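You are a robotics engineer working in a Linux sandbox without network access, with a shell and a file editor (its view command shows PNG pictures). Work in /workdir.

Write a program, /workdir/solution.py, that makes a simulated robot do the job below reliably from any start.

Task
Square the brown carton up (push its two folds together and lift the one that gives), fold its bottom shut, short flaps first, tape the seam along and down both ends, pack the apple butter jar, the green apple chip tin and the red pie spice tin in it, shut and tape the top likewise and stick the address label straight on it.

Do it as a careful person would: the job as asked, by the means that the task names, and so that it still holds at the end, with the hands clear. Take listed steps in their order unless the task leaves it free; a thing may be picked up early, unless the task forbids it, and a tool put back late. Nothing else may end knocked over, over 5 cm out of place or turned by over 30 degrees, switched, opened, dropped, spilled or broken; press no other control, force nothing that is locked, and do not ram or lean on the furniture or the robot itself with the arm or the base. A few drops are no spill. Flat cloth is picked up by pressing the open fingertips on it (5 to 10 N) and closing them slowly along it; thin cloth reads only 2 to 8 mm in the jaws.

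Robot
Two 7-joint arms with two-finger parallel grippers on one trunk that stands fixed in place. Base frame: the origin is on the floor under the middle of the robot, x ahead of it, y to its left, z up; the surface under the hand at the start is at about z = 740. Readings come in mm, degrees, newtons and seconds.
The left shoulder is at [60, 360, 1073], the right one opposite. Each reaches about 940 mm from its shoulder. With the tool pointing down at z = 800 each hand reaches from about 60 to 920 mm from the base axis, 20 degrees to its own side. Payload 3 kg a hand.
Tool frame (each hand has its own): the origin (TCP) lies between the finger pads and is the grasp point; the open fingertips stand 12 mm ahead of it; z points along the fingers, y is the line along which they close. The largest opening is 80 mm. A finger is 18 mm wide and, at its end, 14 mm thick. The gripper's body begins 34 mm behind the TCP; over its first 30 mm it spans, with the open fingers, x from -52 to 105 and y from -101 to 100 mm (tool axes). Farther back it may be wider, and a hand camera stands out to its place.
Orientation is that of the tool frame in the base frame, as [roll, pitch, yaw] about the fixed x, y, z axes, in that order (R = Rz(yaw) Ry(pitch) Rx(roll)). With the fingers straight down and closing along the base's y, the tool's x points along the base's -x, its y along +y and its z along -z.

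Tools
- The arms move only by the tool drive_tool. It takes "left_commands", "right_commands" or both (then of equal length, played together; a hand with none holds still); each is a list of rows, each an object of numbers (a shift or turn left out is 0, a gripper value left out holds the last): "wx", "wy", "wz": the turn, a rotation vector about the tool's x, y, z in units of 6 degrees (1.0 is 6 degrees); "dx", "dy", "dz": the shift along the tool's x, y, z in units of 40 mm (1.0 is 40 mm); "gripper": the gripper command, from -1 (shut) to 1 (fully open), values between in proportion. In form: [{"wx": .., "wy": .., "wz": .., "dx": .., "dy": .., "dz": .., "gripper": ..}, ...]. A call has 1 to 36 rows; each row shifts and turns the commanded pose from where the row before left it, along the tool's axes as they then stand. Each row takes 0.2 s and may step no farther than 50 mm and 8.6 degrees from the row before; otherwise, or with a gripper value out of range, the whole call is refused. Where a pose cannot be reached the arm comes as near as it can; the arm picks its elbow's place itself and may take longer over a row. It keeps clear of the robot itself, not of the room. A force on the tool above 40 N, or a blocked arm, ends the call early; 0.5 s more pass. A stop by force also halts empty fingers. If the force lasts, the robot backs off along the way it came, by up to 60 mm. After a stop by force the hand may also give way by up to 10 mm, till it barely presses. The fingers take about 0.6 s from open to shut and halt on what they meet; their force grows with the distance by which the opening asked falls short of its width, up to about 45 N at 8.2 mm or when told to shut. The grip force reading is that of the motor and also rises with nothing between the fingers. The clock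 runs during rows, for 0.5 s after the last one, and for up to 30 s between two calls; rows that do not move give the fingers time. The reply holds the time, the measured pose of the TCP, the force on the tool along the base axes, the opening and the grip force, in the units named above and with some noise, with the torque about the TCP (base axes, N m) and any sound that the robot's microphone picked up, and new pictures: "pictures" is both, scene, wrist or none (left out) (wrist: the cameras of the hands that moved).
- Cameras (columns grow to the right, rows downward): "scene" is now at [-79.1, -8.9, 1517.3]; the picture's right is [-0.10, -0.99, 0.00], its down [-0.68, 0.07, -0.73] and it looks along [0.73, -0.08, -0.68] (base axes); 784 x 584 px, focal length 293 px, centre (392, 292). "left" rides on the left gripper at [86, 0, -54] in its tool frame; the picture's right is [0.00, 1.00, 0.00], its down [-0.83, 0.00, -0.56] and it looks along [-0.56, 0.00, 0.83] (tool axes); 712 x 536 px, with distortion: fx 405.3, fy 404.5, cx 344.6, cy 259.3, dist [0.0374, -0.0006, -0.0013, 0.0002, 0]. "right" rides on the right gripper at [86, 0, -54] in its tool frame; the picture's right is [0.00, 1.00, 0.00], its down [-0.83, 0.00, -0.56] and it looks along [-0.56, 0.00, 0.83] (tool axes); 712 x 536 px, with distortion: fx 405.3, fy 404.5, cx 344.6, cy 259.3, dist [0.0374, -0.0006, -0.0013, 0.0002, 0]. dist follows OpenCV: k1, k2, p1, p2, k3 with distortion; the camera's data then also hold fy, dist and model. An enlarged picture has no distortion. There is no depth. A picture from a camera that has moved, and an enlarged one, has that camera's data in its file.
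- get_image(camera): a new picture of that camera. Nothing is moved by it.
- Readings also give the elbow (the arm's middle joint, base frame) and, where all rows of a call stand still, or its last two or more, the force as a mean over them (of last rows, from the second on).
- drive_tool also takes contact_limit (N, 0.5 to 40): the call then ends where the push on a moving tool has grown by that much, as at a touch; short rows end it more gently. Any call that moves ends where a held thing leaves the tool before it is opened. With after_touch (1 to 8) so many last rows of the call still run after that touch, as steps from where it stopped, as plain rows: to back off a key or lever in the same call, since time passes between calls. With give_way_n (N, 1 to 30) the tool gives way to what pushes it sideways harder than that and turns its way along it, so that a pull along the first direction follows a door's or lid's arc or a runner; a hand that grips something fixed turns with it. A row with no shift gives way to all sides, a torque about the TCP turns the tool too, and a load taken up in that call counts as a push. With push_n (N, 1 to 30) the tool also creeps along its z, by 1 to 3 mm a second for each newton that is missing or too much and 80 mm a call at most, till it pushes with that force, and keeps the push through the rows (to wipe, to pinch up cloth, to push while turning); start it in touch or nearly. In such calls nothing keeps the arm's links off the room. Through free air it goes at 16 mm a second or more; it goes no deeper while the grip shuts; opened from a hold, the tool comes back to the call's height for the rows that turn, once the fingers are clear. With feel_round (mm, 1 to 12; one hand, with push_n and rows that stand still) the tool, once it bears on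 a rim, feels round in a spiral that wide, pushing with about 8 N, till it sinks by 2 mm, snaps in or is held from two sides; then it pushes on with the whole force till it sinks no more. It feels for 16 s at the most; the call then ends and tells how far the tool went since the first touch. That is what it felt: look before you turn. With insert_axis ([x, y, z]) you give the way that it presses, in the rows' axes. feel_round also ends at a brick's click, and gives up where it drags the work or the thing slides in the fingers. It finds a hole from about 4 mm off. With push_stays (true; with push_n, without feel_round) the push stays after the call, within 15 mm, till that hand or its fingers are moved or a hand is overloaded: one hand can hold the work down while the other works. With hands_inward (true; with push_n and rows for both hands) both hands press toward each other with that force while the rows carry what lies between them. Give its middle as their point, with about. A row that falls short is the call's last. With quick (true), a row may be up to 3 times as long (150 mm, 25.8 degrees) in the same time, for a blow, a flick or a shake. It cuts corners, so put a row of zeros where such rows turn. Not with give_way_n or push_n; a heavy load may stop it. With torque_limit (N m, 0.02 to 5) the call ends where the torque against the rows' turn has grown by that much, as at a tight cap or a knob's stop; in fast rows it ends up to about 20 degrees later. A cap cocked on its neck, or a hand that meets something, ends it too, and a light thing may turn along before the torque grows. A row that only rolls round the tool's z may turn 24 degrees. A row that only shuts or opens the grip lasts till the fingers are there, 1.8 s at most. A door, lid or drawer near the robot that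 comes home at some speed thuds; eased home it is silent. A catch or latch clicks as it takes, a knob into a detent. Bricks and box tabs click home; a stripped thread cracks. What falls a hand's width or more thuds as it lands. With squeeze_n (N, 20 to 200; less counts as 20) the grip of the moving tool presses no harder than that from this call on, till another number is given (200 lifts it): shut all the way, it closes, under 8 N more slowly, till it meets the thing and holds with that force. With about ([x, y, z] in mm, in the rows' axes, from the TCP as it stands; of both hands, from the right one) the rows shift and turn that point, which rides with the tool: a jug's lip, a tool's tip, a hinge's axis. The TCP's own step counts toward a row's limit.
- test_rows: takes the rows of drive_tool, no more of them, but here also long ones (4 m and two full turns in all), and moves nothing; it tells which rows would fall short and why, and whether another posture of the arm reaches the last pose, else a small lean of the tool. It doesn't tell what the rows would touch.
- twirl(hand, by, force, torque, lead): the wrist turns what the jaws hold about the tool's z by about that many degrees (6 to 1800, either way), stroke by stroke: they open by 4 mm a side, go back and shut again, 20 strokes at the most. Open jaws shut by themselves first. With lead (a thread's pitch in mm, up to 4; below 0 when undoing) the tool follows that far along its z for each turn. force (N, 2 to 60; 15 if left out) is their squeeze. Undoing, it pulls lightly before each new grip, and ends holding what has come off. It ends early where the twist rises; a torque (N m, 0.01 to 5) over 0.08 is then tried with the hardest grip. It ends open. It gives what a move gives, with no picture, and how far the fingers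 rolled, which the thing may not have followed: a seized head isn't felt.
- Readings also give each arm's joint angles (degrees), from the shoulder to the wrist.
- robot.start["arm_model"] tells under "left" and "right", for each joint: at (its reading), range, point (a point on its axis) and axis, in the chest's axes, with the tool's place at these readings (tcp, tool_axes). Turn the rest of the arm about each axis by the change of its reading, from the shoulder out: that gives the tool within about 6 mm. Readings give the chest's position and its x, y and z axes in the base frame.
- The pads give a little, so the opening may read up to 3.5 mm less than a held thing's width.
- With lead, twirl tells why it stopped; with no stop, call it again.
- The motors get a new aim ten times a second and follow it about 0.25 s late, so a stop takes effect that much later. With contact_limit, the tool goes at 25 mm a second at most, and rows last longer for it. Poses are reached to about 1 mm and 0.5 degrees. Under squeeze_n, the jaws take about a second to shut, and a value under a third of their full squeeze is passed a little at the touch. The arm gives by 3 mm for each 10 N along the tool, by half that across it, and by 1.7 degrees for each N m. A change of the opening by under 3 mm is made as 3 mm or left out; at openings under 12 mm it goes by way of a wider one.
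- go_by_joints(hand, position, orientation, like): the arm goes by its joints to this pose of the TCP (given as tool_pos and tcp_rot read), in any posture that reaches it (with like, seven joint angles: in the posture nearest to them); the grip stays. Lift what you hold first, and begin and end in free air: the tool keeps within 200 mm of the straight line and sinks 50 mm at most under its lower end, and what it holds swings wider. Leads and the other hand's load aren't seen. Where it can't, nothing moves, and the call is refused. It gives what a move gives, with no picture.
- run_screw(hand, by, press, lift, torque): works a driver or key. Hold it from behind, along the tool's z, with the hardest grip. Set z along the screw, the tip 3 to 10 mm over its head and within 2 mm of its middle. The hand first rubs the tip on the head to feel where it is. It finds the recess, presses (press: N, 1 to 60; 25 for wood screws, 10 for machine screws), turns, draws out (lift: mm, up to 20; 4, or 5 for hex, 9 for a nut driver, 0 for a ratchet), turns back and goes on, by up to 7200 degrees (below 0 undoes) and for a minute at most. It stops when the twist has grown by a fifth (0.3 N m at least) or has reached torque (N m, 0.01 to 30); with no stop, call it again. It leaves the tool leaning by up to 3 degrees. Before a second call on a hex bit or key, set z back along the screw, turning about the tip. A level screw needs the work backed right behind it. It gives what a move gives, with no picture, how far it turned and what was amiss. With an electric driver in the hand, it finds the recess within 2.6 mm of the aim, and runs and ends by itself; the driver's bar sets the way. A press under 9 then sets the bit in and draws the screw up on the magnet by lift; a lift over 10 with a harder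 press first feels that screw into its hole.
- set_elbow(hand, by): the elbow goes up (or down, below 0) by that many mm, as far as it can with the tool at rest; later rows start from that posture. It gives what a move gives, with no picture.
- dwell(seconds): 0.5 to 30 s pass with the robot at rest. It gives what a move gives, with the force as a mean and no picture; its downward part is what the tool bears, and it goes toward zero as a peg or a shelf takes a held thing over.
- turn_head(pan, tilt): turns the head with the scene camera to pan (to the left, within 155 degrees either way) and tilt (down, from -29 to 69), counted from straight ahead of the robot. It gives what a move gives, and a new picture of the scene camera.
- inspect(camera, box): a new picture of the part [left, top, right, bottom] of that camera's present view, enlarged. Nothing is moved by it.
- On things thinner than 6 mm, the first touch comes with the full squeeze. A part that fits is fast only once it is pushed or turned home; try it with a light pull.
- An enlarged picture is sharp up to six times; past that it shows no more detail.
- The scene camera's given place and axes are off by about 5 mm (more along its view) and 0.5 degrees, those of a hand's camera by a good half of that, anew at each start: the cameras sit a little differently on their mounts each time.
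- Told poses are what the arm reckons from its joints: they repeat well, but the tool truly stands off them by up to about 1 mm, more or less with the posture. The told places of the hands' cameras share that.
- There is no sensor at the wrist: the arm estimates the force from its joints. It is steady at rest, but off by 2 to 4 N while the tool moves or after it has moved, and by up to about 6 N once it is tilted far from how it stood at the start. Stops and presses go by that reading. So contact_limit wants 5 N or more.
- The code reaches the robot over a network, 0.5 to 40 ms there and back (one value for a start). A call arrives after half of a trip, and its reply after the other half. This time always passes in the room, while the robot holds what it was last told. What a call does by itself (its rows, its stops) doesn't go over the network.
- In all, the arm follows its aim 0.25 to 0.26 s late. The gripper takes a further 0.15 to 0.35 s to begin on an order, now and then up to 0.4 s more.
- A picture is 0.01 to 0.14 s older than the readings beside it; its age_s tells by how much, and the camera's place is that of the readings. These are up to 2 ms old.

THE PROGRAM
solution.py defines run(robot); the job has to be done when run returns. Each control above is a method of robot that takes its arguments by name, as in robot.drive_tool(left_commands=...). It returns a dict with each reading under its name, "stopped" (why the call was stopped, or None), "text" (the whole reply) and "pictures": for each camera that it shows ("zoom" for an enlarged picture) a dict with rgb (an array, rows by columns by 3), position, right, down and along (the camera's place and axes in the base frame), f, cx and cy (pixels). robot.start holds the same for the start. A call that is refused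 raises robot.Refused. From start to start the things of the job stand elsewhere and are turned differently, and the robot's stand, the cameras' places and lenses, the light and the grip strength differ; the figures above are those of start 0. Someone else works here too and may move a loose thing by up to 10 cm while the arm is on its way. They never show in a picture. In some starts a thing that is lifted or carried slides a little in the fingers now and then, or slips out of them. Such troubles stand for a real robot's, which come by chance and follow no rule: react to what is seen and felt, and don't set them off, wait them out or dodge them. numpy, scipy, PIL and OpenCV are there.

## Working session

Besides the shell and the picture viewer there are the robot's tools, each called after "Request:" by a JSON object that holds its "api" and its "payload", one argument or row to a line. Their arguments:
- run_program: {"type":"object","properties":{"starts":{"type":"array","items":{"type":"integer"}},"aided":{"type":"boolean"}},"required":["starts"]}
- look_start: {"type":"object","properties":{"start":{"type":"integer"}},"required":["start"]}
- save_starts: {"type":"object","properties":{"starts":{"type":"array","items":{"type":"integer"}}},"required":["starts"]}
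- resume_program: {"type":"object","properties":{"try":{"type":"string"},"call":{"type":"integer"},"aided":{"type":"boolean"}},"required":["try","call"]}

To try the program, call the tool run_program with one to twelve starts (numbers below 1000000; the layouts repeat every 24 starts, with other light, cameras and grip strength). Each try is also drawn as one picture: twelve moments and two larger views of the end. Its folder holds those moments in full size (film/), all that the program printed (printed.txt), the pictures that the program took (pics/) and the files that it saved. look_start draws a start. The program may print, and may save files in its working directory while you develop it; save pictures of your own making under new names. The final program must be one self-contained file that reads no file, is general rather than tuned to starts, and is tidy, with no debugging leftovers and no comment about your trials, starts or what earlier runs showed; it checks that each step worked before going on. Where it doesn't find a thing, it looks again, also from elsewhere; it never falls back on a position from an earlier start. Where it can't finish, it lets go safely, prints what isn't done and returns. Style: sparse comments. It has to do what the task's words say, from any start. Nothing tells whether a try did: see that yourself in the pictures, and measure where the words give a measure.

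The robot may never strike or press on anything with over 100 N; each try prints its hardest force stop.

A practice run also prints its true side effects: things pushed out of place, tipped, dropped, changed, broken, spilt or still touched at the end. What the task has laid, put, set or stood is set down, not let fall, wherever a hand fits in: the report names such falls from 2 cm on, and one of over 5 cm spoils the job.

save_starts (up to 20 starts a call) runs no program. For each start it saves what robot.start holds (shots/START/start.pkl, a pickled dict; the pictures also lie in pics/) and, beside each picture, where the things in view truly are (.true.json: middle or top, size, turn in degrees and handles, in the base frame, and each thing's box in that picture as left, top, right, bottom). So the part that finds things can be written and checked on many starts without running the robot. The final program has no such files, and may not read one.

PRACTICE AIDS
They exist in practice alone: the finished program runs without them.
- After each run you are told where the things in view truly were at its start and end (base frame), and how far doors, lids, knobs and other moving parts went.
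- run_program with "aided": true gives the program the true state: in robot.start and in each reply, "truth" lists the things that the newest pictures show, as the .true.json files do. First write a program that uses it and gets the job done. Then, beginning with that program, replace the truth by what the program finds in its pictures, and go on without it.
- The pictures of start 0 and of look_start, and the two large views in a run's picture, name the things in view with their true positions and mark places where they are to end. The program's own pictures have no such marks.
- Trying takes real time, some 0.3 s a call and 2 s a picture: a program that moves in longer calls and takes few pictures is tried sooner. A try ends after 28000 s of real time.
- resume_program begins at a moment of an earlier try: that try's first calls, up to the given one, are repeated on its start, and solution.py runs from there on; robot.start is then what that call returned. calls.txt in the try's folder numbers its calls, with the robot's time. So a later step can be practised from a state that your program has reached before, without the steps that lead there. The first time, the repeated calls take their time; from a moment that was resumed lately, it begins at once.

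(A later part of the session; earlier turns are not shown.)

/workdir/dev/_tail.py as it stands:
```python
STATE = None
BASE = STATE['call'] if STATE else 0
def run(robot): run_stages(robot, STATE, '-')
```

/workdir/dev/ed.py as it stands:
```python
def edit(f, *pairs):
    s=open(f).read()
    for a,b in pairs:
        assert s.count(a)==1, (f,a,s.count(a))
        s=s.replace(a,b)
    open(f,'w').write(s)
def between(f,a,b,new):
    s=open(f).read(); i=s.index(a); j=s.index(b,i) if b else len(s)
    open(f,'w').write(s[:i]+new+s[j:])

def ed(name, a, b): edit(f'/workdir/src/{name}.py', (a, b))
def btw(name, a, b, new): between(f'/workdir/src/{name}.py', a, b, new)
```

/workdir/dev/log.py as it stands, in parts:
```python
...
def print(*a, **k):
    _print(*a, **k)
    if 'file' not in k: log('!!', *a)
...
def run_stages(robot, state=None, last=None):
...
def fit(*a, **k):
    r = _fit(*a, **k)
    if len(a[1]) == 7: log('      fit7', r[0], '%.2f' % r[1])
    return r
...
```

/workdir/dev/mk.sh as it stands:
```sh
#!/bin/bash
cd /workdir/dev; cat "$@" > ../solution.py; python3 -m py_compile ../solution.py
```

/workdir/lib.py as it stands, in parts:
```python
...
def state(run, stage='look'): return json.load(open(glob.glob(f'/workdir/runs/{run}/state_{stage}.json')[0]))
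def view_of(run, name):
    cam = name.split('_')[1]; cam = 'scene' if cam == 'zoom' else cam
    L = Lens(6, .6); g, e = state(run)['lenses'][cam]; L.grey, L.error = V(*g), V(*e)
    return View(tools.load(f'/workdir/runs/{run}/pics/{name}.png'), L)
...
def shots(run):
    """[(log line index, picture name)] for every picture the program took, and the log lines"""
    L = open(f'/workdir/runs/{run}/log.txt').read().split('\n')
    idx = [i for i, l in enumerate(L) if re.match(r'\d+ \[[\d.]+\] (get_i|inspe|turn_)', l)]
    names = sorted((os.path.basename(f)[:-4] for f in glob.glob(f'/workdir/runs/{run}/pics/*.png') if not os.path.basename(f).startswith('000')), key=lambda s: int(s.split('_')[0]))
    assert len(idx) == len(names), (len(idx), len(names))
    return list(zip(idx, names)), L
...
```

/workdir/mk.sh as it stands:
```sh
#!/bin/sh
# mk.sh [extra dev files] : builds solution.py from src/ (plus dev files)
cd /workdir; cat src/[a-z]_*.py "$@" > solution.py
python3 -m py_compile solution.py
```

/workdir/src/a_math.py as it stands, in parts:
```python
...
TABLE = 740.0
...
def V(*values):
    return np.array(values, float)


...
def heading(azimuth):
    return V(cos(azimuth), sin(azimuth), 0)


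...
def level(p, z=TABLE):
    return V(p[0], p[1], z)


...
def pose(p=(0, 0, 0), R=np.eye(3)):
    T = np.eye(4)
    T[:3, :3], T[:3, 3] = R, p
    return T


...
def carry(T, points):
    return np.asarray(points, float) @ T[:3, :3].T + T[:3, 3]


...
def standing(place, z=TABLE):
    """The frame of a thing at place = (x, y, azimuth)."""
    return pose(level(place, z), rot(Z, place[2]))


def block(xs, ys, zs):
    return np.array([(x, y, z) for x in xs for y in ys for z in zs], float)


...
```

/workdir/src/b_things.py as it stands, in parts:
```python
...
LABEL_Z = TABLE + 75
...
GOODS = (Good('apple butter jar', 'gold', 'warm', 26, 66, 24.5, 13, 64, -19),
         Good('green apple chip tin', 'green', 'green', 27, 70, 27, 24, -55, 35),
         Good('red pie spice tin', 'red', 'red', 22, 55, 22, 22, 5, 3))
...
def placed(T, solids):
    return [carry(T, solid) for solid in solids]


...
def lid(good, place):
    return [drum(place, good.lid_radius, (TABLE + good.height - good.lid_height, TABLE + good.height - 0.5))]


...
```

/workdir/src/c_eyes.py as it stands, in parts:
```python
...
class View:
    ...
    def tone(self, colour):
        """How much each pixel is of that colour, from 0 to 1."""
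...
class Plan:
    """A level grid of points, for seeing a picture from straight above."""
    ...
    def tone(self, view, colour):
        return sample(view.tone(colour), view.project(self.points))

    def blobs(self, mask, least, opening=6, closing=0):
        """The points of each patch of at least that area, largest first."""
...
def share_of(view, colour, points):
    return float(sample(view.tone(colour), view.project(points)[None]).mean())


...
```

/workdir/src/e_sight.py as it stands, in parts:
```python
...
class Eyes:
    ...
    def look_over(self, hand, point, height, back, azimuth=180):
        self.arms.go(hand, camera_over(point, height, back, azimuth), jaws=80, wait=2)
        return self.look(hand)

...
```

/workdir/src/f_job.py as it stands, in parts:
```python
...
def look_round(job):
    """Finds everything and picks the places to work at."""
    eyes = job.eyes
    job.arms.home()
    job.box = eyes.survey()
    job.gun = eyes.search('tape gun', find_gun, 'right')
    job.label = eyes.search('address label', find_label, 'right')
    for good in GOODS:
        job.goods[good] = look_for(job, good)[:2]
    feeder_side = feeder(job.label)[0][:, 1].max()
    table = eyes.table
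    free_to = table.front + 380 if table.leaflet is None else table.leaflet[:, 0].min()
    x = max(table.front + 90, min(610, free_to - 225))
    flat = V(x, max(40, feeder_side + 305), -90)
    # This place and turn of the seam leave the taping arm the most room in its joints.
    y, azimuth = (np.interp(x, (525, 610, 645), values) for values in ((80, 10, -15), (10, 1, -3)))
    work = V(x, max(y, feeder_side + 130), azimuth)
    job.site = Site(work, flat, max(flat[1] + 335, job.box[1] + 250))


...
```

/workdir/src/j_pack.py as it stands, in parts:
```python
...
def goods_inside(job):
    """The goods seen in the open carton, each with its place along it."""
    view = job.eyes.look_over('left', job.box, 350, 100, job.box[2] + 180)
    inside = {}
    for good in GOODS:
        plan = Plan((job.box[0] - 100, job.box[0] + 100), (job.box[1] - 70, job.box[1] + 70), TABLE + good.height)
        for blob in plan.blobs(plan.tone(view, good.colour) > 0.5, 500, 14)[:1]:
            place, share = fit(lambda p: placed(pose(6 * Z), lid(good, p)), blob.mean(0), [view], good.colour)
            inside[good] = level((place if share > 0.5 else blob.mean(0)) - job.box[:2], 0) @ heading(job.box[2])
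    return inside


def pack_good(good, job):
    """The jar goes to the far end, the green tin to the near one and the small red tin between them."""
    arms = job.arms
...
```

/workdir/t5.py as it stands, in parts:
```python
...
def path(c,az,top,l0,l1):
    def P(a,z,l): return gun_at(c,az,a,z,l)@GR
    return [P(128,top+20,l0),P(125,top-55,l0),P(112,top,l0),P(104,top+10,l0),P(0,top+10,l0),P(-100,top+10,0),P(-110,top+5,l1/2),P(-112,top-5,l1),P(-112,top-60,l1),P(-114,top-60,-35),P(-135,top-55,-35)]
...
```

View /workdir/v/a.png

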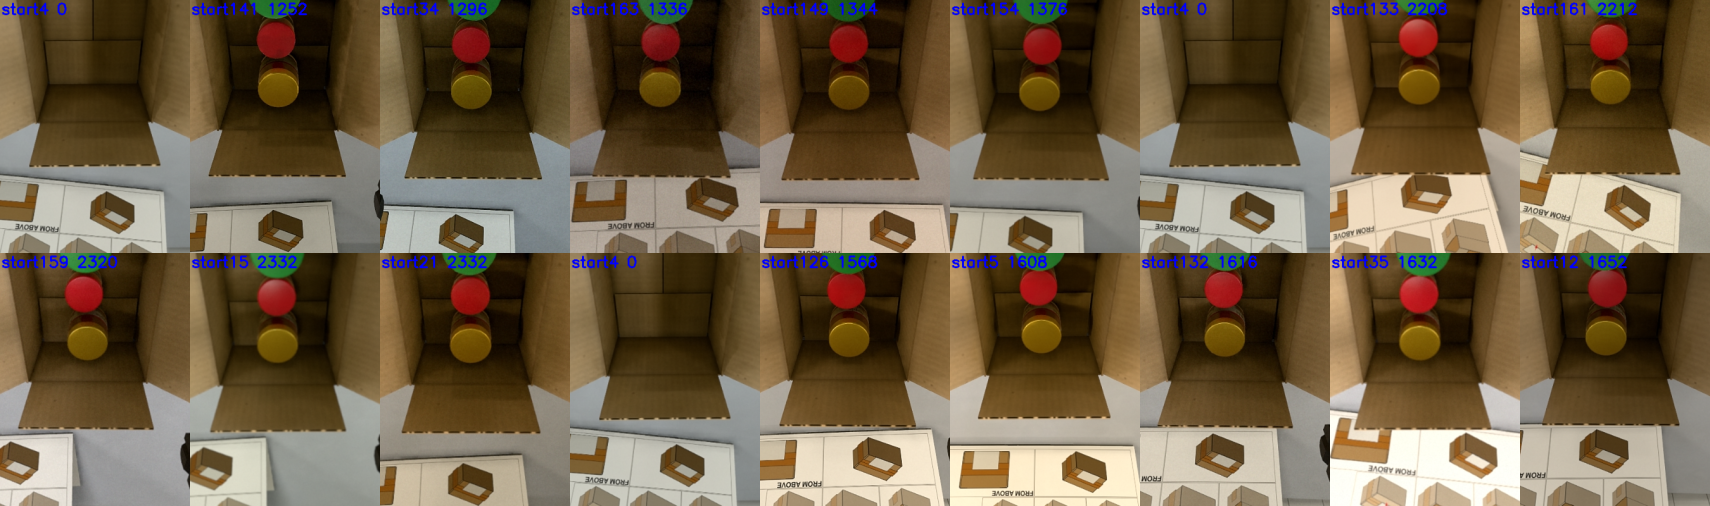

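```bash
cd /workdir && cat > t24.py <<'E'
from t17 import *
out=[]
for run in sorted(os.listdir('runs')):
    if int(run[:3])<70 or not os.path.exists(f'runs/{run}/state_label.json') or not os.path.exists(f'runs/{run}/state_look.json'): continue
    try: S,L=shots(run)
    except AssertionError: continue
    lab=V(*state(run,'label')['label']); pts=carry(standing(lab, LABEL_Z), block(range(-20, 41, 5), range(-25, 26, 5), (0,)))
    s=[share_of(view_of(run,n),'white',pts) for i,n in S if 'white_on_feeder' in L[i]]
    if len(s)>=2: out.append((s[-2],s[-1],s[-1]/s[-2]))
np.set_printoptions(precision=2); print(len(out)); print(np.percentile(out,(0,5,50,95,100),axis=0).T)
E
python3 t24.py; cat src/d_arms.py src/g_square.py
```

```text
49
[[0.54 0.56 0.69 0.85 0.87]
 [0.   0.   0.01 0.04 0.06]
 [0.   0.   0.02 0.06 0.07]]


# ---------------------------------------------------------------- the arms

SHOULDER = V(60, -360, 1073)  # the right one; the left arm and its joint angles are its mirror image
LOWEST = V(-164, -99, -164, 6, -164, -33, -209)
HIGHEST = V(164, 99, 164, 174, 164, 179, 119)
HOME = {'left': pose((450, 450, 1050), down(180)), 'right': pose((450, -450, 1050), down(180))}
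ASIDE = pose((280, -740, 1150), down(120))  # where the right hand waits while the left one works on its side
HOME_JOINTS = V(-13, -25, 0, 147, 0, 58, -13)
GIVE = 0.45  # mm that the arm yields for each newton
TIP = 12  # from the TCP to the fingertips


def postures(hand, T):
    """The elbow-up joint angles that reach T, and how far each set stays from its limits."""
    def dot(a, b):
        return (a * b).sum(-1, keepdims=True)

    def angle(a, b, axis):
        return np.arctan2(dot(np.cross(a, b), axis), dot(a, b))

    if hand == 'left':
        T = np.diag([1, -1, 1, 1]) @ T @ np.diag([1, -1, 1, 1])
    q7 = np.radians(np.arange(LOWEST[6], HIGHEST[6], 3))[:, None]
    x, y, z = T[:3, :3].T
    offset = np.sin(q7) * y - np.cos(q7) * x
    wrist = T[:3, 3] - 210.4 * z - 88 * offset
    back = SHOULDER - wrist
    span, upper, fore = np.sqrt(dot(back, back)), math.hypot(316, 82.5), math.hypot(384, 82.5)
    found = []
    with np.errstate(invalid='ignore'):
        q4 = (2 * math.pi - math.atan2(316, 82.5) - math.atan2(384, 82.5)
              - np.arccos((upper ** 2 + fore ** 2 - span ** 2) / (2 * upper * fore)))
        off_line = np.arccos((fore ** 2 + span ** 2 - upper ** 2) / (2 * fore * span)) + math.atan2(82.5, 384)
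        spread = np.arccos(-np.cos(off_line) * span / np.hypot(dot(back, z), dot(back, offset)))
        for side in (1, -1):
            q6 = (np.arctan2(dot(back, offset), dot(back, z)) + side * spread + math.pi / 2) % math.tau - math.pi / 2
            forearm = np.cos(q6) * z + np.sin(q6) * offset
            inward = unit(back - dot(back, forearm) * forearm)
            upper_arm, elbow_axis = np.cos(q4) * forearm - np.sin(q4) * inward, np.cross(forearm, inward)
            lean = np.where(upper_arm[:, :1] < 0, -1, 1)
            q1 = np.arctan2(lean * upper_arm[:, 1:2], lean * upper_arm[:, :1])
            q3 = angle(np.hstack([-np.sin(q1), np.cos(q1), 0 * q1]), elbow_axis, upper_arm)
            q5 = angle(elbow_axis, np.cross(offset, z), forearm)
            found.append(np.degrees(np.hstack([q1, lean * np.arccos(upper_arm[:, 2:]), q3, q4, q5, q6, q7])))
    q = np.vstack(found)
    q = q[np.isfinite(q).all(1)]
    q = q[(abs(q[:, 1]) < 92) & (abs(q[:, 2]) < 110)]
    return q, np.minimum(np.minimum(q - LOWEST, HIGHEST - q).min(1), q[:, 3] - 30)


def leeway(hand, *poses):
    """Degrees to the nearest joint limit at the worst of the poses, in postures like the usual one."""
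    def best(q, margin):
        return margin[(abs(q[:, 2]) < 45) & (abs(q[:, 4]) < 100)].max(initial=-1)
    return min(best(*postures(hand, T)) for T in poses)


def wrist_over(hand, T):
    """The leeway and the joint angles of the best posture with the wrist turned over and the elbow out."""
    return max(((margin, q.tolist()) for q, margin in zip(*postures(hand, T)) if q[4] < -60 and min(q[1], q[2]) > 0),
               default=(-90, HOME_JOINTS))


class Arms:
    def __init__(self, robot):
        self.robot, self.last, self.heard = robot, robot.start, Counter()
        self.aimed = {hand: self.pose(hand) for hand in HANDS}

    def pose(self, hand):
        turn = Rotation.from_euler('xyz', self.last[hand + '_tcp_rot'], degrees=True)
        return pose(self.last[hand + '_tool_pos'], turn.as_matrix())

    def force(self, hand):
        return V(*self.last[hand + '_force'])

    def opening(self, hand):
        return self.last[hand + '_opening']

    def squeeze(self, hand):
        return self.last[hand + '_grasp_force']

    def joints(self, hand):
        return V(*self.last[hand + '_joint angles'])

    def call(self, name, **arguments):
        try:
            self.last = getattr(self.robot, name)(**arguments)
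        except self.robot.Refused as refusal:
            raise OutOfReach(f'the robot refused a move ({refusal})') from None
        self.heard.update(re.findall(r'\b(?:rip|snap)\b', self.last['text']))
        return self.last

    def sync(self, *hands):
        for hand in hands or HANDS:
            self.aimed[hand] = self.pose(hand)

    def rows(self, ways, step, turn):
        """Rows of equal number that take each hand through its poses."""
        rows, now = {hand: [] for hand in ways}, dict(self.aimed)
        for leg in range(max(map(len, ways.values()))):
            goal = {hand: way[leg] if leg < len(way) else now[hand] for hand, way in ways.items()}
            gaps = [gap(now[hand], goal[hand]) for hand in ways]
            n = max(1, math.ceil(max(max(mm / step, degrees / turn) for mm, degrees in gaps) - 1e-6))
            for hand in ways:
                path = [between(now[hand], goal[hand], k / n) for k in range(n + 1)]
                for A, B in zip(path, path[1:]):
                    D = inverse(A) @ B
                    values = [*D[:3, 3] / 40, *Rotation.from_matrix(D[:3, :3]).as_rotvec(degrees=True) / 6]
                    rows[hand].append(dict(zip(('dx', 'dy', 'dz', 'wx', 'wy', 'wz'), map(float, values))))
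            now.update(goal)
        return rows, now

    def move(self, left=None, right=None, step=40, turn=8, jaws=None, wait=0, **options):
        """Takes one or both hands through poses, at most step mm and turn degrees in a row.

        Returns whether a contact_limit ended the move; any other stop is trouble.
        """
        jaws = jaws or {}
        ways = {hand: [] for hand in jaws}
        for hand, way in zip(HANDS, (left, right)):
            if way is not None:
                ways[hand] = [way] if isinstance(way, np.ndarray) else list(way)
        rows, goal = self.rows(ways, step, turn)
        for hand in ways:
            rows[hand] += [{'dx': 0.0} for _ in range(max(wait, 0 if rows[hand] else 1))]
            if hand in jaws:
                rows[hand][0]['gripper'] = float(np.clip(jaws[hand] / 40 - 1, -1, 1))
        for first in range(0, len(rows[hand]), 36):
            reply = self.call('drive_tool', **{h + '_commands': rows[h][first:first + 36] for h in ways}, **options)
            if 'out of reach' in reply['text']:
                self.sync(*ways)
                raise OutOfReach('a pose was out of reach')
            if reply['stopped']:
                self.sync(*ways)
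                if 'contact_limit' not in options:
                    raise Trouble(reply['stopped'])
                return True
        for hand in ways:
            along = goal[hand][:3, 2]
            crept = (self.pose(hand) - goal[hand])[:3, 3] @ along + GIVE * options.get('push_n', 0)
            self.aimed[hand] = shifted(goal[hand], crept * along) if 'push_n' in options else goal[hand]
        return False

    def go(self, hand, way, jaws=None, **options):
        return self.move(**{hand: way}, jaws=None if jaws is None else {hand: jaws}, **options)

    def grip(self, hand, opening, wait=2):
        self.move(jaws={hand: opening}, wait=wait)
        return self.opening(hand)

    def reaches(self, hand, way):
        rows, _ = self.rows({hand: way}, 60, 20)
        return 'fall short' not in self.robot.test_rows(**{hand + '_commands': rows[hand]})['text']

    def swing(self, hand, T, like):
        """Goes through free air to T, into the posture nearest to those joint angles."""
        orientation = Rotation.from_matrix(T[:3, :3]).as_euler('xyz', degrees=True)
        reply = self.call('go_by_joints', hand=hand, position=T[:3, 3].tolist(), orientation=orientation.tolist(),
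                          like=[float(q) for q in like])
        self.sync(hand)
        if reply['stopped']:
            raise Trouble(reply['stopped'])

    def home(self, *hands):
        """Rises clear of the work and goes to the side, where the head camera sees past the arm."""
        def away(hand):
            return max(gap(self.pose(hand), HOME[hand])) > 4

        hands, ways = hands or HANDS, {}
        for hand in filter(away, hands):
            T = self.aimed[hand]
            if apart(T[:3, 3], HOME[hand][:3, 3]) > 20 and T[2, 3] < 1010:
                ways[hand] = [pose(level(T[:3, 3], 1020), T[:3, :3])]
            if abs(self.joints(hand)[4]) < 75:
                ways[hand] = ways.get(hand, []) + [HOME[hand]]
        if ways:
            with contextlib.suppress(OutOfReach):
                self.move(**ways, wait=1)
            self.sync(*ways)
        for hand in hands:
            if away(hand) or abs(self.joints(hand) - HOME_JOINTS).max() > 30:
                self.swing(hand, HOME[hand], HOME_JOINTS)

    def let_go(self):
        """Sets down whatever a hand holds, opens both and takes them clear, as far as they will go."""
        self.sync()
        for hand in HANDS:
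            with contextlib.suppress(Trouble):
                T = self.aimed[hand]
                if self.squeeze(hand) > 12 and self.opening(hand) > 1.2:
                    self.go(hand, pose(level(T[:3, 3], TABLE + 35), T[:3, :3]), step=5, contact_limit=6)
                    self.grip(hand, self.opening(hand) + 20)
                if apart(T[:3, 3], HOME[hand][:3, 3]) > 20:
                    self.go(hand, shifted(self.aimed[hand], -60 * T[:3, 2]), step=10)
        for hand in HANDS:
            with contextlib.suppress(Trouble):
                self.home(hand)


# ---------------------------------------------------------------- squaring the carton up

def slide_carton(job):
    """Draws the flat carton, with two fingertips on it, to where both hands get at its folds."""
    def fingers(place, turn):
        return pose(level(place, TABLE + 25), down(180 + turn))

    arms = job.arms
    for _ in range(6):
        job.locate_flat_carton()
        goal = job.site.flat
        turn = np.clip(wrap(goal[2] - job.box[2]), -110, 110)
        if apart(job.box, goal) < 12 and abs(turn) < 5:
            return
        T = fingers(job.box, -turn / 2)
        hand = 'left' if leeway('left', T, shifted(T, 120 * Z)) > 10 else 'right'
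        if leeway(hand, fingers(goal, turn / 2)) < 10:
            goal = V(goal[0], 0)
        arms.go(hand, [shifted(T, 120 * Z), shifted(T, 12 * Z)], jaws=80)
        arms.go(hand, shifted(T, -3 * Z), step=4)
        arms.go(hand, [], wait=4, push_n=12)
        arms.sync(hand)
        T = arms.aimed[hand]
        way = [T] * 3 + [pose(V(T[0, 3], goal[1], T[2, 3]), T[:3, :3]), pose(level(goal, T[2, 3]), down(180 + turn / 2))]
        arms.go(hand, way, step=12, turn=4, push_n=12)
        arms.sync(hand)
        arms.go(hand, shifted(arms.aimed[hand], 120 * Z), wait=2)
        arms.sync(hand)
        job.box = V(*goal[:2], job.box[2] + turn)
    raise Trouble('the flat carton does not follow the fingers')


class Folds:
    """Hand poses at the lying carton: u runs along the wall on the table, from its middle to the right."""
    LEFT_TIP, OPENING = V(-9, 0, TIP), 36
    # Each leg: the corner's angle, the fingers' preload, the left end's rise and the left hand's lean.
    LEGS = np.array([(30, 4, 0, 0), (40, 2, 0, 0), (48, 1, 0, 0), (54, 1, 2, 14), (62, 1, 4, 27), (72, 0, 7, 38),
                     (80, 0, 7, 40), (88, 0, 7, 40)])

    def __init__(self, arms, place, corner):
        self.arms, self.corner, self.right = arms, corner, heading(place[2])
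        self.ahead = np.cross(Z, self.right)
        self.origin = level(place) - 70 * cos(corner) * self.right
        self.ends = V(-240, 97) + 140 * cos(corner) + 2 * sin(corner)  # where the folds would be if it were flat

    def left_at(self, u, z, lean=0):
        R = aim(rot(self.ahead, -lean) @ -Z, -self.right)
        return pose(self.origin + u * self.right + z * Z - R @ self.LEFT_TIP, R)

    def right_tip(self, finger):
        return V(0, finger * self.OPENING / 2, TIP)

    def right_at(self, u, z, lean=20, finger=-1):
        R = aim(rot(self.ahead, lean) @ -Z, -self.ahead)
        return pose(self.origin + u * self.right + z * Z - R @ self.right_tip(finger), R)

    def hands(self, legs, up=0):
        left, right = self.ends
        return ([self.left_at(left + 140 * (1 - cos(corner)) - 4 * sin(corner) + 200 * (1 - cos(rise)) + preload,
                              1.5 + 200 * sin(rise) + up, lean) for corner, preload, rise, lean in legs],
                [self.right_at(right - preload, 140 * sin(corner) + 1 + up) for corner, preload, _, _ in legs])

    def where(self, hand, tip):
        p = carry(self.arms.pose(hand), tip) - self.origin
        return p @ self.right, p[2]

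    def tips(self):
        return V(self.where('left', self.LEFT_TIP)[0], self.where('right', self.right_tip(-1))[0])

    def squeeze(self):
        return (self.arms.force('right') - self.arms.force('left')) @ self.right / 2


def break_open(job, height):
    """Pushes the flat carton's folds together, the right one at that height, and lifts that one."""
    arms = job.arms
    folds = Folds(arms, job.box, 2)

    def beside(inward, up=0):
        return folds.left_at(inward - 114, 1.5 + up), folds.right_at(254 - inward, height + up)

    arms.move(folds.left_at(-114, 130), folds.right_at(254, 130), jaws={'left': 45, 'right': folds.OPENING})
    arms.move(folds.left_at(-114, 35), folds.right_at(254, 40), step=30)
    if arms.move(*beside(0, 3.5), step=8, wait=2, contact_limit=12):
        raise Trouble('a finger struck the flat carton')
    idle, inward = folds.squeeze(), 12
    while True:
        arms.move(*beside(inward), step=3, wait=2)
        if folds.squeeze() - idle > 29:
            break
        inward += min(8, (32 - folds.squeeze() + idle) * 0.42)
        if inward > 42:
            arms.move(*beside(0), step=5)
            raise Trouble('the folds do not push back')
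    folds.ends = folds.tips()
    give = (np.ptp(folds.ends) - 368) / 2 + inward
    arms.move(*folds.hands([(6, give, 0, 0), (10, give, 0, 0), (14, give * 0.8, 0, 0), (20, give * 0.45, 0, 0)]), step=5, wait=1)
    if np.ptp(folds.ends) - np.ptp(folds.tips()) < 4.2:
        arms.move(*[[near, far] for near, far in zip(beside(14), beside(0))], step=5)
        raise Trouble('the fold does not give')
    return folds


def take_folds(job, corner):
    """Sets the hands to a carton that is already partly open."""
    arms = job.arms
    folds = Folds(arms, job.box, corner)
    lean = np.interp(corner, folds.LEGS[:, 0], folds.LEGS[:, 3])
    clear = [(corner, -14, 0, lean)]
    arms.move(*folds.hands(clear, 130), jaws={'left': 45, 'right': folds.OPENING})
    arms.move(*folds.hands(clear, 35), step=30)
    if arms.move(*folds.hands(clear, 3.5), step=8, wait=2, contact_limit=12):
        raise Trouble('a finger struck the carton')
    arms.move(*folds.hands([(corner, 2, 0, lean)]), step=4)
    return folds


def raise_walls(arms, folds):
    """Brings the folds together until the walls stand; the right hand then keeps the carton from springing back."""
    legs = [(corner, preload, min(rise, (corner - folds.corner) / 3), lean)
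            for corner, preload, rise, lean in folds.LEGS if corner > folds.corner]
    arms.move(*folds.hands(legs), step=7, turn=4)
    T = arms.aimed['right']
    arms.go('right', [T] * 4 + [shifted(T, -15 * folds.right)], step=4, push_n=17, push_stays=True)
    T = arms.aimed['left']
    arms.go('left', [shifted(T, -15 * folds.right), shifted(T, 20 * Z - 45 * folds.right)], step=8)
    arms.go('left', [shifted(T, 130 * Z - 110 * folds.right), HOME['left']])


def overbend(job, folds, seconds):
    """Leans the walls well past upright and holds them there, since card springs back."""
    arms, tip = job.arms, folds.right_tip(1)
    arms.go('right', shifted(arms.aimed['right'], -25 * folds.right), step=5, push_n=14)
    foot = folds.where('right', tip)[0] - 140 * cos(104)

    def on_corner(corner, dz, lean=4):
        return folds.right_at(foot + 140 * cos(corner), 140 * sin(corner) + dz, lean, 1)

    arms.go('right', [on_corner(110, 5, 14), on_corner(117, 4, 8), on_corner(125, 4), on_corner(133, 4)], step=7)
    arms.go('right', [], wait=8, push_n=9, push_stays=True)
    arms.call('dwell', seconds=seconds)
    u, z = folds.where('right', tip)
    foot, dz = u - 140 * cos(135), z - 140 * sin(135)
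    arms.go('right', [on_corner(corner, dz - 2) for corner in (128, 120, 112, 105, 97, 90)] + [on_corner(90, dz + 12)], step=7)
    arms.go('right', [on_corner(90, dz + 90), HOME['right']], wait=2)
    arms.sync()
    job.box = V(*(folds.origin + (foot - 100) * folds.right)[:2], job.box[2])


def locate_lying(job):
    (corner,), _ = job.locate_box('lying', lambda p: lying_carton(p[:3], p[3]), [(90,), (65,), (40,), (12,)], (20,))
    return corner


def square_up(job):
    corner = locate_lying(job) if job.squeezed else 0
    if corner < 7:
        slide_carton(job)
        job.squeezed = True
    if corner < 82:
        folds = break_open(job, next(job.fold_heights)) if corner < 7 else take_folds(job, corner)
        raise_walls(job.arms, folds)
        overbend(job, folds, 28)
        corner = locate_lying(job)
    if abs(corner - 90) > 8:
        raise Trouble(f'the carton stands at {corner:.0f} degrees, not square')


def hang_by_flap(job, hinge, way):
    """Pinches a level flap whose hinge lies along `way` from the hand, lifts the carton and lets it hang."""
    arms = job.arms
    R = aim(cos(20) * way - sin(20) * Z, np.cross(Z, way))
    T = pose(hinge - 47 * R[:, 2], R)
    arms.swing('left', shifted(T, 130 * Z - 110 * R[:, 2]), wrist_over('left', T)[1])
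    arms.go('left', [shifted(T, 50 * Z - 80 * R[:, 2]), shifted(T, -55 * R[:, 2])], jaws=78)
    arms.go('left', T, step=15)
    if not 1 < arms.grip('left', 0, wait=3) < 7:
        raise Trouble('the fingers missed the flap')
    return T


def stand_bottom_up(job):
    arms, work = job.arms, job.site.work
    corner = locate_lying(job)
    right = heading(job.box[2])
    ahead = np.cross(Z, right)
    T = hang_by_flap(job, level(job.box, TABLE + 145) + 70 * cos(corner) * right - LONG_HINGE * ahead, ahead)
    hanging = pose(level(job.box, TABLE + 290), down(90))
    U = pose(level(work, TABLE + 223) + HALF_WIDTH * heading(work[2] + 90), down(work[2] + 180))
    arms.go('left', [shifted(T, 50 * Z), between(shifted(T, 130 * Z), hanging, 0.5), hanging, shifted(U, 45 * Z)], step=25, turn=6)
    arms.go('left', U, step=8, wait=2)
    arms.grip('left', 30)
    arms.go('left', shifted(U, 60 * Z), step=15)
    job.box = work.copy()
    locate_standing(job, OPEN)
```

```bash
cd /workdir/dev && python3 - <<'E'
from ed import *
ed('f_job', "    x = max(table.front + 90, min(610, free_to - 225))\n", "    x = max(table.front + 90, np.clip(free_to - 225, 525, 610))\n")
btw('j_pack', "    view = job.eyes.look_over('left', job.box, 350, 100", "    return inside\n", """    inside = {}
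    for side in (180, 90):
        view = job.eyes.look_over('left', job.box, 350, 100, job.box[2] + side)
        for good in GOODS:
            plan = Plan((job.box[0] - 100, job.box[0] + 100), (job.box[1] - 70, job.box[1] + 70), TABLE + good.height)
            for blob in plan.blobs(plan.tone(view, good.colour) > 0.5, 500, 14)[:1]:
                place, share = fit(lambda p: placed(pose(6 * Z), lid(good, p)), blob.mean(0), [view], good.colour)
                inside[good] = level((place if share > 0.5 else blob.mean(0)) - job.box[:2], 0) @ heading(job.box[2])
        if job.lifted in inside:
            break
""")
E
cd .. && cat > dev/x32.py <<'E'

_look_over = Eyes.look_over
def blind(self, hand, point, height, back, azimuth=180):
    v = _look_over(self, hand, point, height, back, azimuth)
    if height == 350 and back == 100 and azimuth > 150: v.rgb[:] = 150
    return v
Eyes.look_over = blind
def run(robot): run_stages(robot, None, '-')
STATE, BASE = None, 0
E
cat x.sh; ./mk.sh dev/log.py dev/x32.py
```

```text
#!/bin/sh
# x.sh dev/file.py state.json : runs exp(job) from that state
cd /workdir; { echo "STATE = _json.loads('''$(cat $2)''')"; echo "BASE = STATE['call']"
cat <<'F'
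def run(robot):
    job = Job(Spy(robot)); restore(job, STATE)
    try: exp(job)
    except Exception as t: print('FAILED', repr(t)); log(_tb.format_exc())
F
} > dev/_tail.py; ./mk.sh dev/log.py $1 dev/_tail.py; grep -o '"call": [0-9]*' $2
```

Request:
{"api": "run_program", "payload": {
  "starts": [156,165,1077,1044,1030,1137],
  "aided": true
}}

```text
start 156: the program ran to its end; ended at 1071 s after 490 calls; force stops 0; side effects: none; picture: runs/096_start156/film.png
truly, at the start (base frame, mm): brown carton middle [638.0, -40.0, 742.0], turned -92.0 degrees; apple butter jar middle [512.0, 133.0, 773.0], turned 94.0 degrees; brown carton inside top [593.0, -39.0, 813.0], turned -92.0 degrees; green apple chip tin middle [830.0, 49.0, 775.0], turned -126.0 degrees; red pie spice tin middle [670.0, 158.0, 767.0], turned -140.0 degrees; address label middle [621.0, -350.0, 815.0], turned -117.0 degrees; brown carton back bottom flap middle [548.0, -178.0, 751.0], turned to 0.0 degrees (shut 90.0, open 0.0); label feeder middle [644.0, -362.0, 777.0], turned -117.0 degrees; brown carton back wall middle [634.0, -180.0, 751.0], turned to 178.0 degrees (shut 90.0, open 0.0); brown carton back top flap middle [720.0, -183.0, 751.0], turned to 0.0 degrees (shut 90.0, open 0.0); brown carton front bottom flap middle [551.0, -38.0, 742.0], turned to 0.0 degrees (shut 90.0, open 0.0); brown carton left bottom flap middle [556.0, -8.0, 748.0], turned to 0.0 degrees (shut 90.0, open 0.0); brown carton left wall middle [638.0, -10.0, 748.0], turned to 2.0 degrees (shut 90.0, open 0.0); brown carton left top flap middle [721.0, -13.0, 748.0], turned to 0.0 degrees (shut 90.0, open 0.0); brown carton front top flap middle [724.0, -43.0, 742.0],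 turned to 0.0 degrees (shut 90.0, open 0.0); red tape gun middle [740.0, -526.0, 769.0], turned -8.0 degrees
truly, at the end (base frame, mm): brown carton middle [611.0, -58.0, 792.0], turned -180.0 degrees; address label middle [608.0, -17.0, 845.0], turned -90.0 degrees; label feeder middle [644.0, -362.0, 777.0], turned -117.0 degrees; red tape gun middle [741.0, -525.0, 769.0], turned -8.0 degrees
truly, parts that move: brown carton back bottom flap turns from 90 (shut) to 0 (open) degrees: 0 at the start, -12.8 to 90.3 on the way, 90 at the end; brown carton back wall turns from 90 (shut) to 0 (open) degrees: 178 at the start, 45 to 178 on the way, 90.1 at the end; brown carton back top flap turns from 90 (shut) to 0 (open) degrees: 0 at the start, -95.7 to 90.3 on the way, 90.3 at the end; brown carton front bottom flap turns from 90 (shut) to 0 (open) degrees: 0 at the start, -0.3 to 90.3 on the way, 90 at the end; brown carton left bottom flap turns from 90 (shut) to 0 (open) degrees: 0 at the start, 0 to 111.6 on the way, 89.7 at the end; brown carton left wall turns from 90 (shut) to 0 (open) degrees: 2 at the start, 2 to 135 on the way, 89.9 at the end; brown carton left top flap turns from 90 (shut) to 0 (open) degrees: 0 at the start, -7.6 to 108.9 on the way, 89.9 at the end; brown carton front top flap turns from 90 (shut) to 0 (open) degrees: 0 at the start, -97.3 to 90.3 on the way, 90.3 at the end
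done to gunback, call 490

start 165: the program ran to its end; ended at 1050 s after 482 calls; force stops 0; side effects: none; picture: runs/096_start165/film.png
truly, at the start (base frame, mm): brown carton middle [723.0, 56.0, 742.0], turned -106.0 degrees; apple butter jar middle [641.0, 225.0, 773.0], turned 57.0 degrees; brown carton inside top [680.0, 69.0, 813.0], turned -106.0 degrees; green apple chip tin middle [636.0, 363.0, 775.0], turned -135.0 degrees; red pie spice tin middle [826.0, 273.0, 767.0], turned 46.0 degrees; address label middle [706.0, -255.0, 815.0], turned -115.0 degrees; label feeder middle [729.0, -266.0, 777.0], turned -115.0 degrees; brown carton right bottom flap middle [596.0, -84.0, 744.0], turned to -0.0 degrees (shut 90.0, open 0.0); brown carton right wall middle [675.0, -107.0, 744.0], turned to 2.0 degrees (shut 90.0, open 0.0); brown carton back bottom flap middle [600.0, -54.0, 751.0], turned to 0.0 degrees (shut 90.0, open 0.0); brown carton back wall middle [683.0, -78.0, 751.0], turned to 178.0 degrees (shut 90.0, open 0.0); brown carton back top flap middle [766.0, -102.0, 751.0], turned to 0.0 degrees (shut 90.0, open 0.0); brown carton left bottom flap middle [652.0, 108.0, 748.0], turned to 0.0 degrees (shut 90.0, open 0.0); brown carton front bottom flap middle [640.0, 80.0, 742.0], turned to 0.0 degrees (shut 90.0, open 0.0); brown carton left wall middle [731.0, 85.0, 748.0], turned to 2.0 degrees (shut 90.0, open 0.0); brown carton front top flap middle [805.0, 32.0, 742.0], turned to 0.0 degrees (shut 90.0, open 0.0)
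truly, at the end (base frame, mm): brown carton middle [638.0, -85.0, 792.0], turned 176.0 degrees; address label middle [642.0, -41.0, 845.0], turned -94.0 degrees; label feeder middle [729.0, -266.0, 777.0], turned -115.0 degrees
truly, parts that move: brown carton right bottom flap turns from 90 (shut) to 0 (open) degrees: -0 at the start, -0 to 110.7 on the way, 89.7 at the end; brown carton right wall turns from 90 (shut) to 0 (open) degrees: 2 at the start, 2 to 135 on the way, 89.9 at the end; brown carton back bottom flap turns from 90 (shut) to 0 (open) degrees: 0 at the start, -15.9 to 90.3 on the way, 90 at the end; brown carton back wall turns from 90 (shut) to 0 (open) degrees: 178 at the start, 45 to 178 on the way, 90.1 at the end; brown carton back top flap turns from 90 (shut) to 0 (open) degrees: 0 at the start, -98.5 to 90.1 on the way, 90 at the end; brown carton left bottom flap turns from 90 (shut) to 0 (open) degrees: 0 at the start, 0 to 112.3 on the way, 89.7 at the end; brown carton front bottom flap turns from 90 (shut) to 0 (open) degrees: 0 at the start, -0.7 to 90.3 on the way, 90 at the end; brown carton left wall turns from 90 (shut) to 0 (open) degrees: 2 at the start, 2 to 135 on the way, 89.9 at the end
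Trying again: stopped in row 5 (right hand): the held thing left the tool; the commanded pose is now the measured one
done to gunback, call 482

start 1077: the program ran to its end; ended at 1037 s after 472 calls; force stops 0; side effects: none; picture: runs/096_start1077/film.png
truly, at the start (base frame, mm): brown carton middle [723.0, 56.0, 742.0], turned -106.0 degrees; apple butter jar middle [641.0, 225.0, 773.0], turned 57.0 degrees; brown carton inside top [680.0, 69.0, 813.0], turned -106.0 degrees; green apple chip tin middle [636.0, 363.0, 775.0], turned -135.0 degrees; red pie spice tin middle [826.0, 273.0, 767.0], turned 46.0 degrees; address label middle [706.0, -255.0, 815.0], turned -115.0 degrees; brown carton right bottom flap middle [596.0, -84.0, 744.0], turned to -0.0 degrees (shut 90.0, open 0.0); brown carton back bottom flap middle [600.0, -54.0, 751.0], turned to 0.0 degrees (shut 90.0, open 0.0); brown carton right wall middle [675.0, -107.0, 744.0], turned to 2.0 degrees (shut 90.0, open 0.0); brown carton back wall middle [683.0, -78.0, 751.0], turned to 178.0 degrees (shut 90.0, open 0.0); label feeder middle [729.0, -266.0, 777.0], turned -115.0 degrees; brown carton back top flap middle [766.0, -103.0, 751.0], turned to 0.0 degrees (shut 90.0, open 0.0); brown carton front bottom flap middle [640.0, 80.0, 742.0], turned to 0.0 degrees (shut 90.0, open 0.0); brown carton left bottom flap middle [652.0, 108.0, 748.0], turned to 0.0 degrees (shut 90.0, open 0.0); brown carton left wall middle [731.0, 85.0, 748.0], turned to 2.0 degrees (shut 90.0, open 0.0)
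truly, at the end (base frame, mm): brown carton middle [642.0, -83.0, 792.0], turned 178.0 degrees; address label middle [642.0, -37.0, 845.0], turned -92.0 degrees; label feeder middle [729.0, -266.0, 777.0], turned -115.0 degrees
truly, parts that move: brown carton right bottom flap turns from 90 (shut) to 0 (open) degrees: -0 at the start, -0 to 111.7 on the way, 89.7 at the end; brown carton back bottom flap turns from 90 (shut) to 0 (open) degrees: 0 at the start, -12.9 to 90.2 on the way, 90 at the end; brown carton right wall turns from 90 (shut) to 0 (open) degrees: 2 at the start, 2 to 135 on the way, 89.8 at the end; brown carton back wall turns from 90 (shut) to 0 (open) degrees: 178 at the start, 45 to 178 on the way, 90.2 at the end; brown carton back top flap turns from 90 (shut) to 0 (open) degrees: 0 at the start, -96.6 to 90.3 on the way, 90.3 at the end; brown carton front bottom flap turns from 90 (shut) to 0 (open) degrees: 0 at the start, -0.4 to 90.2 on the way, 90 at the end; brown carton left bottom flap turns from 90 (shut) to 0 (open) degrees: 0 at the start, 0 to 112 on the way, 89.7 at the end; brown carton left wall turns from 90 (shut) to 0 (open) degrees: 2 at the start, 2 to 135 on the way, 89.8 at the end
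done to gunback, call 472

start 1044: the program ran to its end; ended at 1050 s after 490 calls; force stops 0; side effects: none; picture: runs/096_start1044/film.png
truly, at the start (base frame, mm): brown carton middle [638.0, -40.0, 742.0], turned -92.0 degrees; apple butter jar middle [512.0, 133.0, 773.0], turned 94.0 degrees; brown carton inside top [593.0, -39.0, 813.0], turned -92.0 degrees; green apple chip tin middle [830.0, 49.0, 775.0], turned -126.0 degrees; red pie spice tin middle [670.0, 158.0, 767.0], turned -140.0 degrees; address label middle [621.0, -350.0, 815.0], turned -117.0 degrees; brown carton back bottom flap middle [548.0, -178.0, 751.0], turned to 0.0 degrees (shut 90.0, open 0.0); label feeder middle [644.0, -362.0, 777.0], turned -117.0 degrees; brown carton back wall middle [634.0, -180.0, 751.0], turned to 178.0 degrees (shut 90.0, open 0.0); brown carton left bottom flap middle [556.0, -8.0, 748.0], turned to 0.0 degrees (shut 90.0, open 0.0); brown carton left wall middle [638.0, -10.0, 748.0], turned to 2.0 degrees (shut 90.0, open 0.0); brown carton back top flap middle [720.0, -183.0, 751.0], turned to 0.0 degrees (shut 90.0, open 0.0); brown carton front bottom flap middle [551.0, -38.0, 742.0], turned to 0.0 degrees (shut 90.0, open 0.0); brown carton left top flap middle [721.0, -13.0, 748.0], turned to 0.0 degrees (shut 90.0, open 0.0); brown carton front top flap middle [724.0, -43.0, 742.0], turned to 0.0 degrees (shut 90.0, open 0.0); red tape gun middle [740.0, -526.0, 769.0], turned -8.0 degrees
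truly, at the end (base frame, mm): brown carton middle [612.0, -58.0, 792.0], turned -178.0 degrees; address label middle [608.0, -16.0, 845.0], turned -88.0 degrees; label feeder middle [644.0, -362.0, 777.0], turned -117.0 degrees; red tape gun middle [741.0, -527.0, 769.0], turned -8.0 degrees
truly, parts that move: brown carton back bottom flap turns from 90 (shut) to 0 (open) degrees: 0 at the start, -16.1 to 90.3 on the way, 90 at the end; brown carton back wall turns from 90 (shut) to 0 (open) degrees: 178 at the start, 45 to 178 on the way, 90.1 at the end; brown carton left bottom flap turns from 90 (shut) to 0 (open) degrees: 0 at the start, 0 to 110.7 on the way, 89.7 at the end; brown carton left wall turns from 90 (shut) to 0 (open) degrees: 2 at the start, 2 to 135 on the way, 89.9 at the end; brown carton back top flap turns from 90 (shut) to 0 (open) degrees: 0 at the start, -97.9 to 90.1 on the way, 90.1 at the end; brown carton front bottom flap turns from 90 (shut) to 0 (open) degrees: 0 at the start, 0 to 90.3 on the way, 90 at the end; brown carton left top flap turns from 90 (shut) to 0 (open) degrees: 0 at the start, -10.1 to 107 on the way, 89.7 at the end; brown carton front top flap turns from 90 (shut) to 0 (open) degrees: 0 at the start, -95.7 to 90.1 on the way, 90.1 at the end
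Trying again: stopped in row 6 (right hand): the held thing left the tool; the commanded pose is now the measured one
done to gunback, call 490

start 1030: the program ran to its end; ended at 1008 s after 461 calls; force stops 0; side effects: none; picture: runs/096_start1030/film.png
truly, at the start (base frame, mm): brown carton middle [587.0, 181.0, 742.0], turned -88.0 degrees; apple butter jar middle [789.0, 324.0, 773.0], turned 128.0 degrees; brown carton inside top [543.0, 180.0, 813.0], turned -88.0 degrees; green apple chip tin middle [836.0, 224.0, 775.0], turned 150.0 degrees; red pie spice tin middle [604.0, 394.0, 767.0], turned 114.0 degrees; address label middle [720.0, -196.0, 815.0], turned -84.0 degrees; brown carton back wall middle [592.0, 41.0, 751.0], turned to 178.0 degrees (shut 90.0, open 0.0); brown carton back top flap middle [679.0, 45.0, 751.0], turned to 0.0 degrees (shut 90.0, open 0.0); brown carton back bottom flap middle [506.0, 38.0, 751.0], turned to 0.0 degrees (shut 90.0, open 0.0); label feeder middle [746.0, -194.0, 777.0], turned -84.0 degrees; brown carton left bottom flap middle [504.0, 208.0, 748.0], turned to 0.0 degrees (shut 90.0, open 0.0); brown carton front top flap middle [674.0, 184.0, 742.0], turned to 0.0 degrees (shut 90.0, open 0.0); brown carton front bottom flap middle [501.0, 178.0, 742.0], turned to 0.0 degrees (shut 90.0, open 0.0); brown carton left wall middle [586.0, 211.0, 748.0], turned to 2.0 degrees (shut 90.0, open 0.0); brown carton left top flap middle [669.0, 214.0, 748.0], turned to 0.0 degrees (shut 90.0, open 0.0); leaflet middle [949.0, -54.0, 873.0], turned -89.0 degrees
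truly, at the end (base frame, mm): brown carton middle [601.0, -60.0, 792.0], turned -177.0 degrees; address label middle [598.0, -14.0, 845.0], turned -86.0 degrees; red tape gun middle [697.0, -426.0, 769.0], turned 15.0 degrees
truly, parts that move: brown carton back wall turns from 90 (shut) to 0 (open) degrees: 178 at the start, 45 to 178 on the way, 90.1 at the end; brown carton back top flap turns from 90 (shut) to 0 (open) degrees: 0 at the start, -97.1 to 90 on the way, 90 at the end; brown carton back bottom flap turns from 90 (shut) to 0 (open) degrees: 0 at the start, -12.2 to 90.2 on the way, 90 at the end; brown carton left bottom flap turns from 90 (shut) to 0 (open) degrees: 0 at the start, 0 to 112.6 on the way, 89.7 at the end; brown carton front top flap turns from 90 (shut) to 0 (open) degrees: 0 at the start, -97.7 to 90.1 on the way, 90 at the end; brown carton front bottom flap turns from 90 (shut) to 0 (open) degrees: 0 at the start, -0.2 to 90.2 on the way, 90 at the end; brown carton left wall turns from 90 (shut) to 0 (open) degrees: 2 at the start, 2 to 135 on the way, 89.9 at the end; brown carton left top flap turns from 90 (shut) to 0 (open) degrees: 0 at the start, -6.8 to 107.9 on the way, 89.7 at the end
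done to gunback, call 461

start 1137: the program ran to its end; ended at 999 s after 473 calls; force stops 0; side effects: none; picture: runs/096_start1137/film.png
truly, at the start (base frame, mm): brown carton middle [608.0, 5.0, 742.0], turned -96.0 degrees; apple butter jar middle [306.0, -37.0, 773.0], turned 36.0 degrees; brown carton inside top [564.0, 9.0, 813.0], turned -96.0 degrees; green apple chip tin middle [480.0, 324.0, 775.0], turned -75.0 degrees; red pie spice tin middle [359.0, 152.0, 767.0], turned -9.0 degrees; address label middle [331.0, -328.0, 815.0], turned -113.0 degrees; brown carton right bottom flap middle [509.0, -156.0, 744.0], turned to -0.0 degrees (shut 90.0, open 0.0); label feeder middle [355.0, -338.0, 777.0], turned -113.0 degrees; brown carton back bottom flap middle [508.0, -126.0, 751.0], turned to 0.0 degrees (shut 90.0, open 0.0); brown carton right wall middle [591.0, -165.0, 744.0], turned to 2.0 degrees (shut 90.0, open 0.0); brown carton back wall middle [594.0, -134.0, 751.0], turned to 178.0 degrees (shut 90.0, open 0.0); brown carton right top flap middle [673.0, -173.0, 744.0], turned to -0.0 degrees (shut 90.0, open 0.0); brown carton back top flap middle [680.0, -143.0, 751.0], turned to 0.0 degrees (shut 90.0, open 0.0); brown carton left wall middle [611.0, 35.0, 748.0], turned to 2.0 degrees (shut 90.0, open 0.0); brown carton left bottom flap middle [529.0, 43.0, 748.0], turned to 0.0 degrees (shut 90.0, open 0.0); brown carton left top flap middle [693.0, 26.0, 748.0], turned to 0.0 degrees (shut 90.0, open 0.0)
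truly, at the end (base frame, mm): brown carton middle [539.0, 11.0, 792.0], turned -170.0 degrees; address label middle [523.0, 53.0, 845.0], turned -79.0 degrees; label feeder middle [355.0, -338.0, 777.0], turned -113.0 degrees; red tape gun middle [536.0, -531.0, 769.0], turned 4.0 degrees; brown carton back top flap middle [520.0, 117.0, 843.0], turned to 90.1 degrees (shut 90.0, open 0.0); brown carton back wall middle [513.0, 152.0, 792.0], turned to 90.1 degrees (shut 90.0, open 0.0); brown carton right top flap middle [461.0, 70.0, 839.0], turned to 89.7 degrees (shut 90.0, open 0.0); brown carton left top flap middle [591.0, 94.0, 839.0], turned to 89.7 degrees (shut 90.0, open 0.0)
truly, parts that move: brown carton right bottom flap turns from 90 (shut) to 0 (open) degrees: -0 at the start, -0 to 111.1 on the way, 89.8 at the end; brown carton back bottom flap turns from 90 (shut) to 0 (open) degrees: 0 at the start, -13.7 to 90.3 on the way, 90 at the end; brown carton right wall turns from 90 (shut) to 0 (open) degrees: 2 at the start, 2 to 135 on the way, 89.9 at the end; brown carton back wall turns from 90 (shut) to 0 (open) degrees: 178 at the start, 45 to 178 on the way, 90.1 at the end; brown carton right top flap turns from 90 (shut) to 0 (open) degrees: -0 at the start, -0 to 106.3 on the way, 89.7 at the end; brown carton back top flap turns from 90 (shut) to 0 (open) degrees: 0 at the start, -98.4 to 90.1 on the way, 90.1 at the end; brown carton left wall turns from 90 (shut) to 0 (open) degrees: 2 at the start, 2 to 135 on the way, 89.9 at the end; brown carton left bottom flap turns from 90 (shut) to 0 (open) degrees: 0 at the start, 0 to 110.7 on the way, 89.7 at the end
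done to gunback, call 473
```

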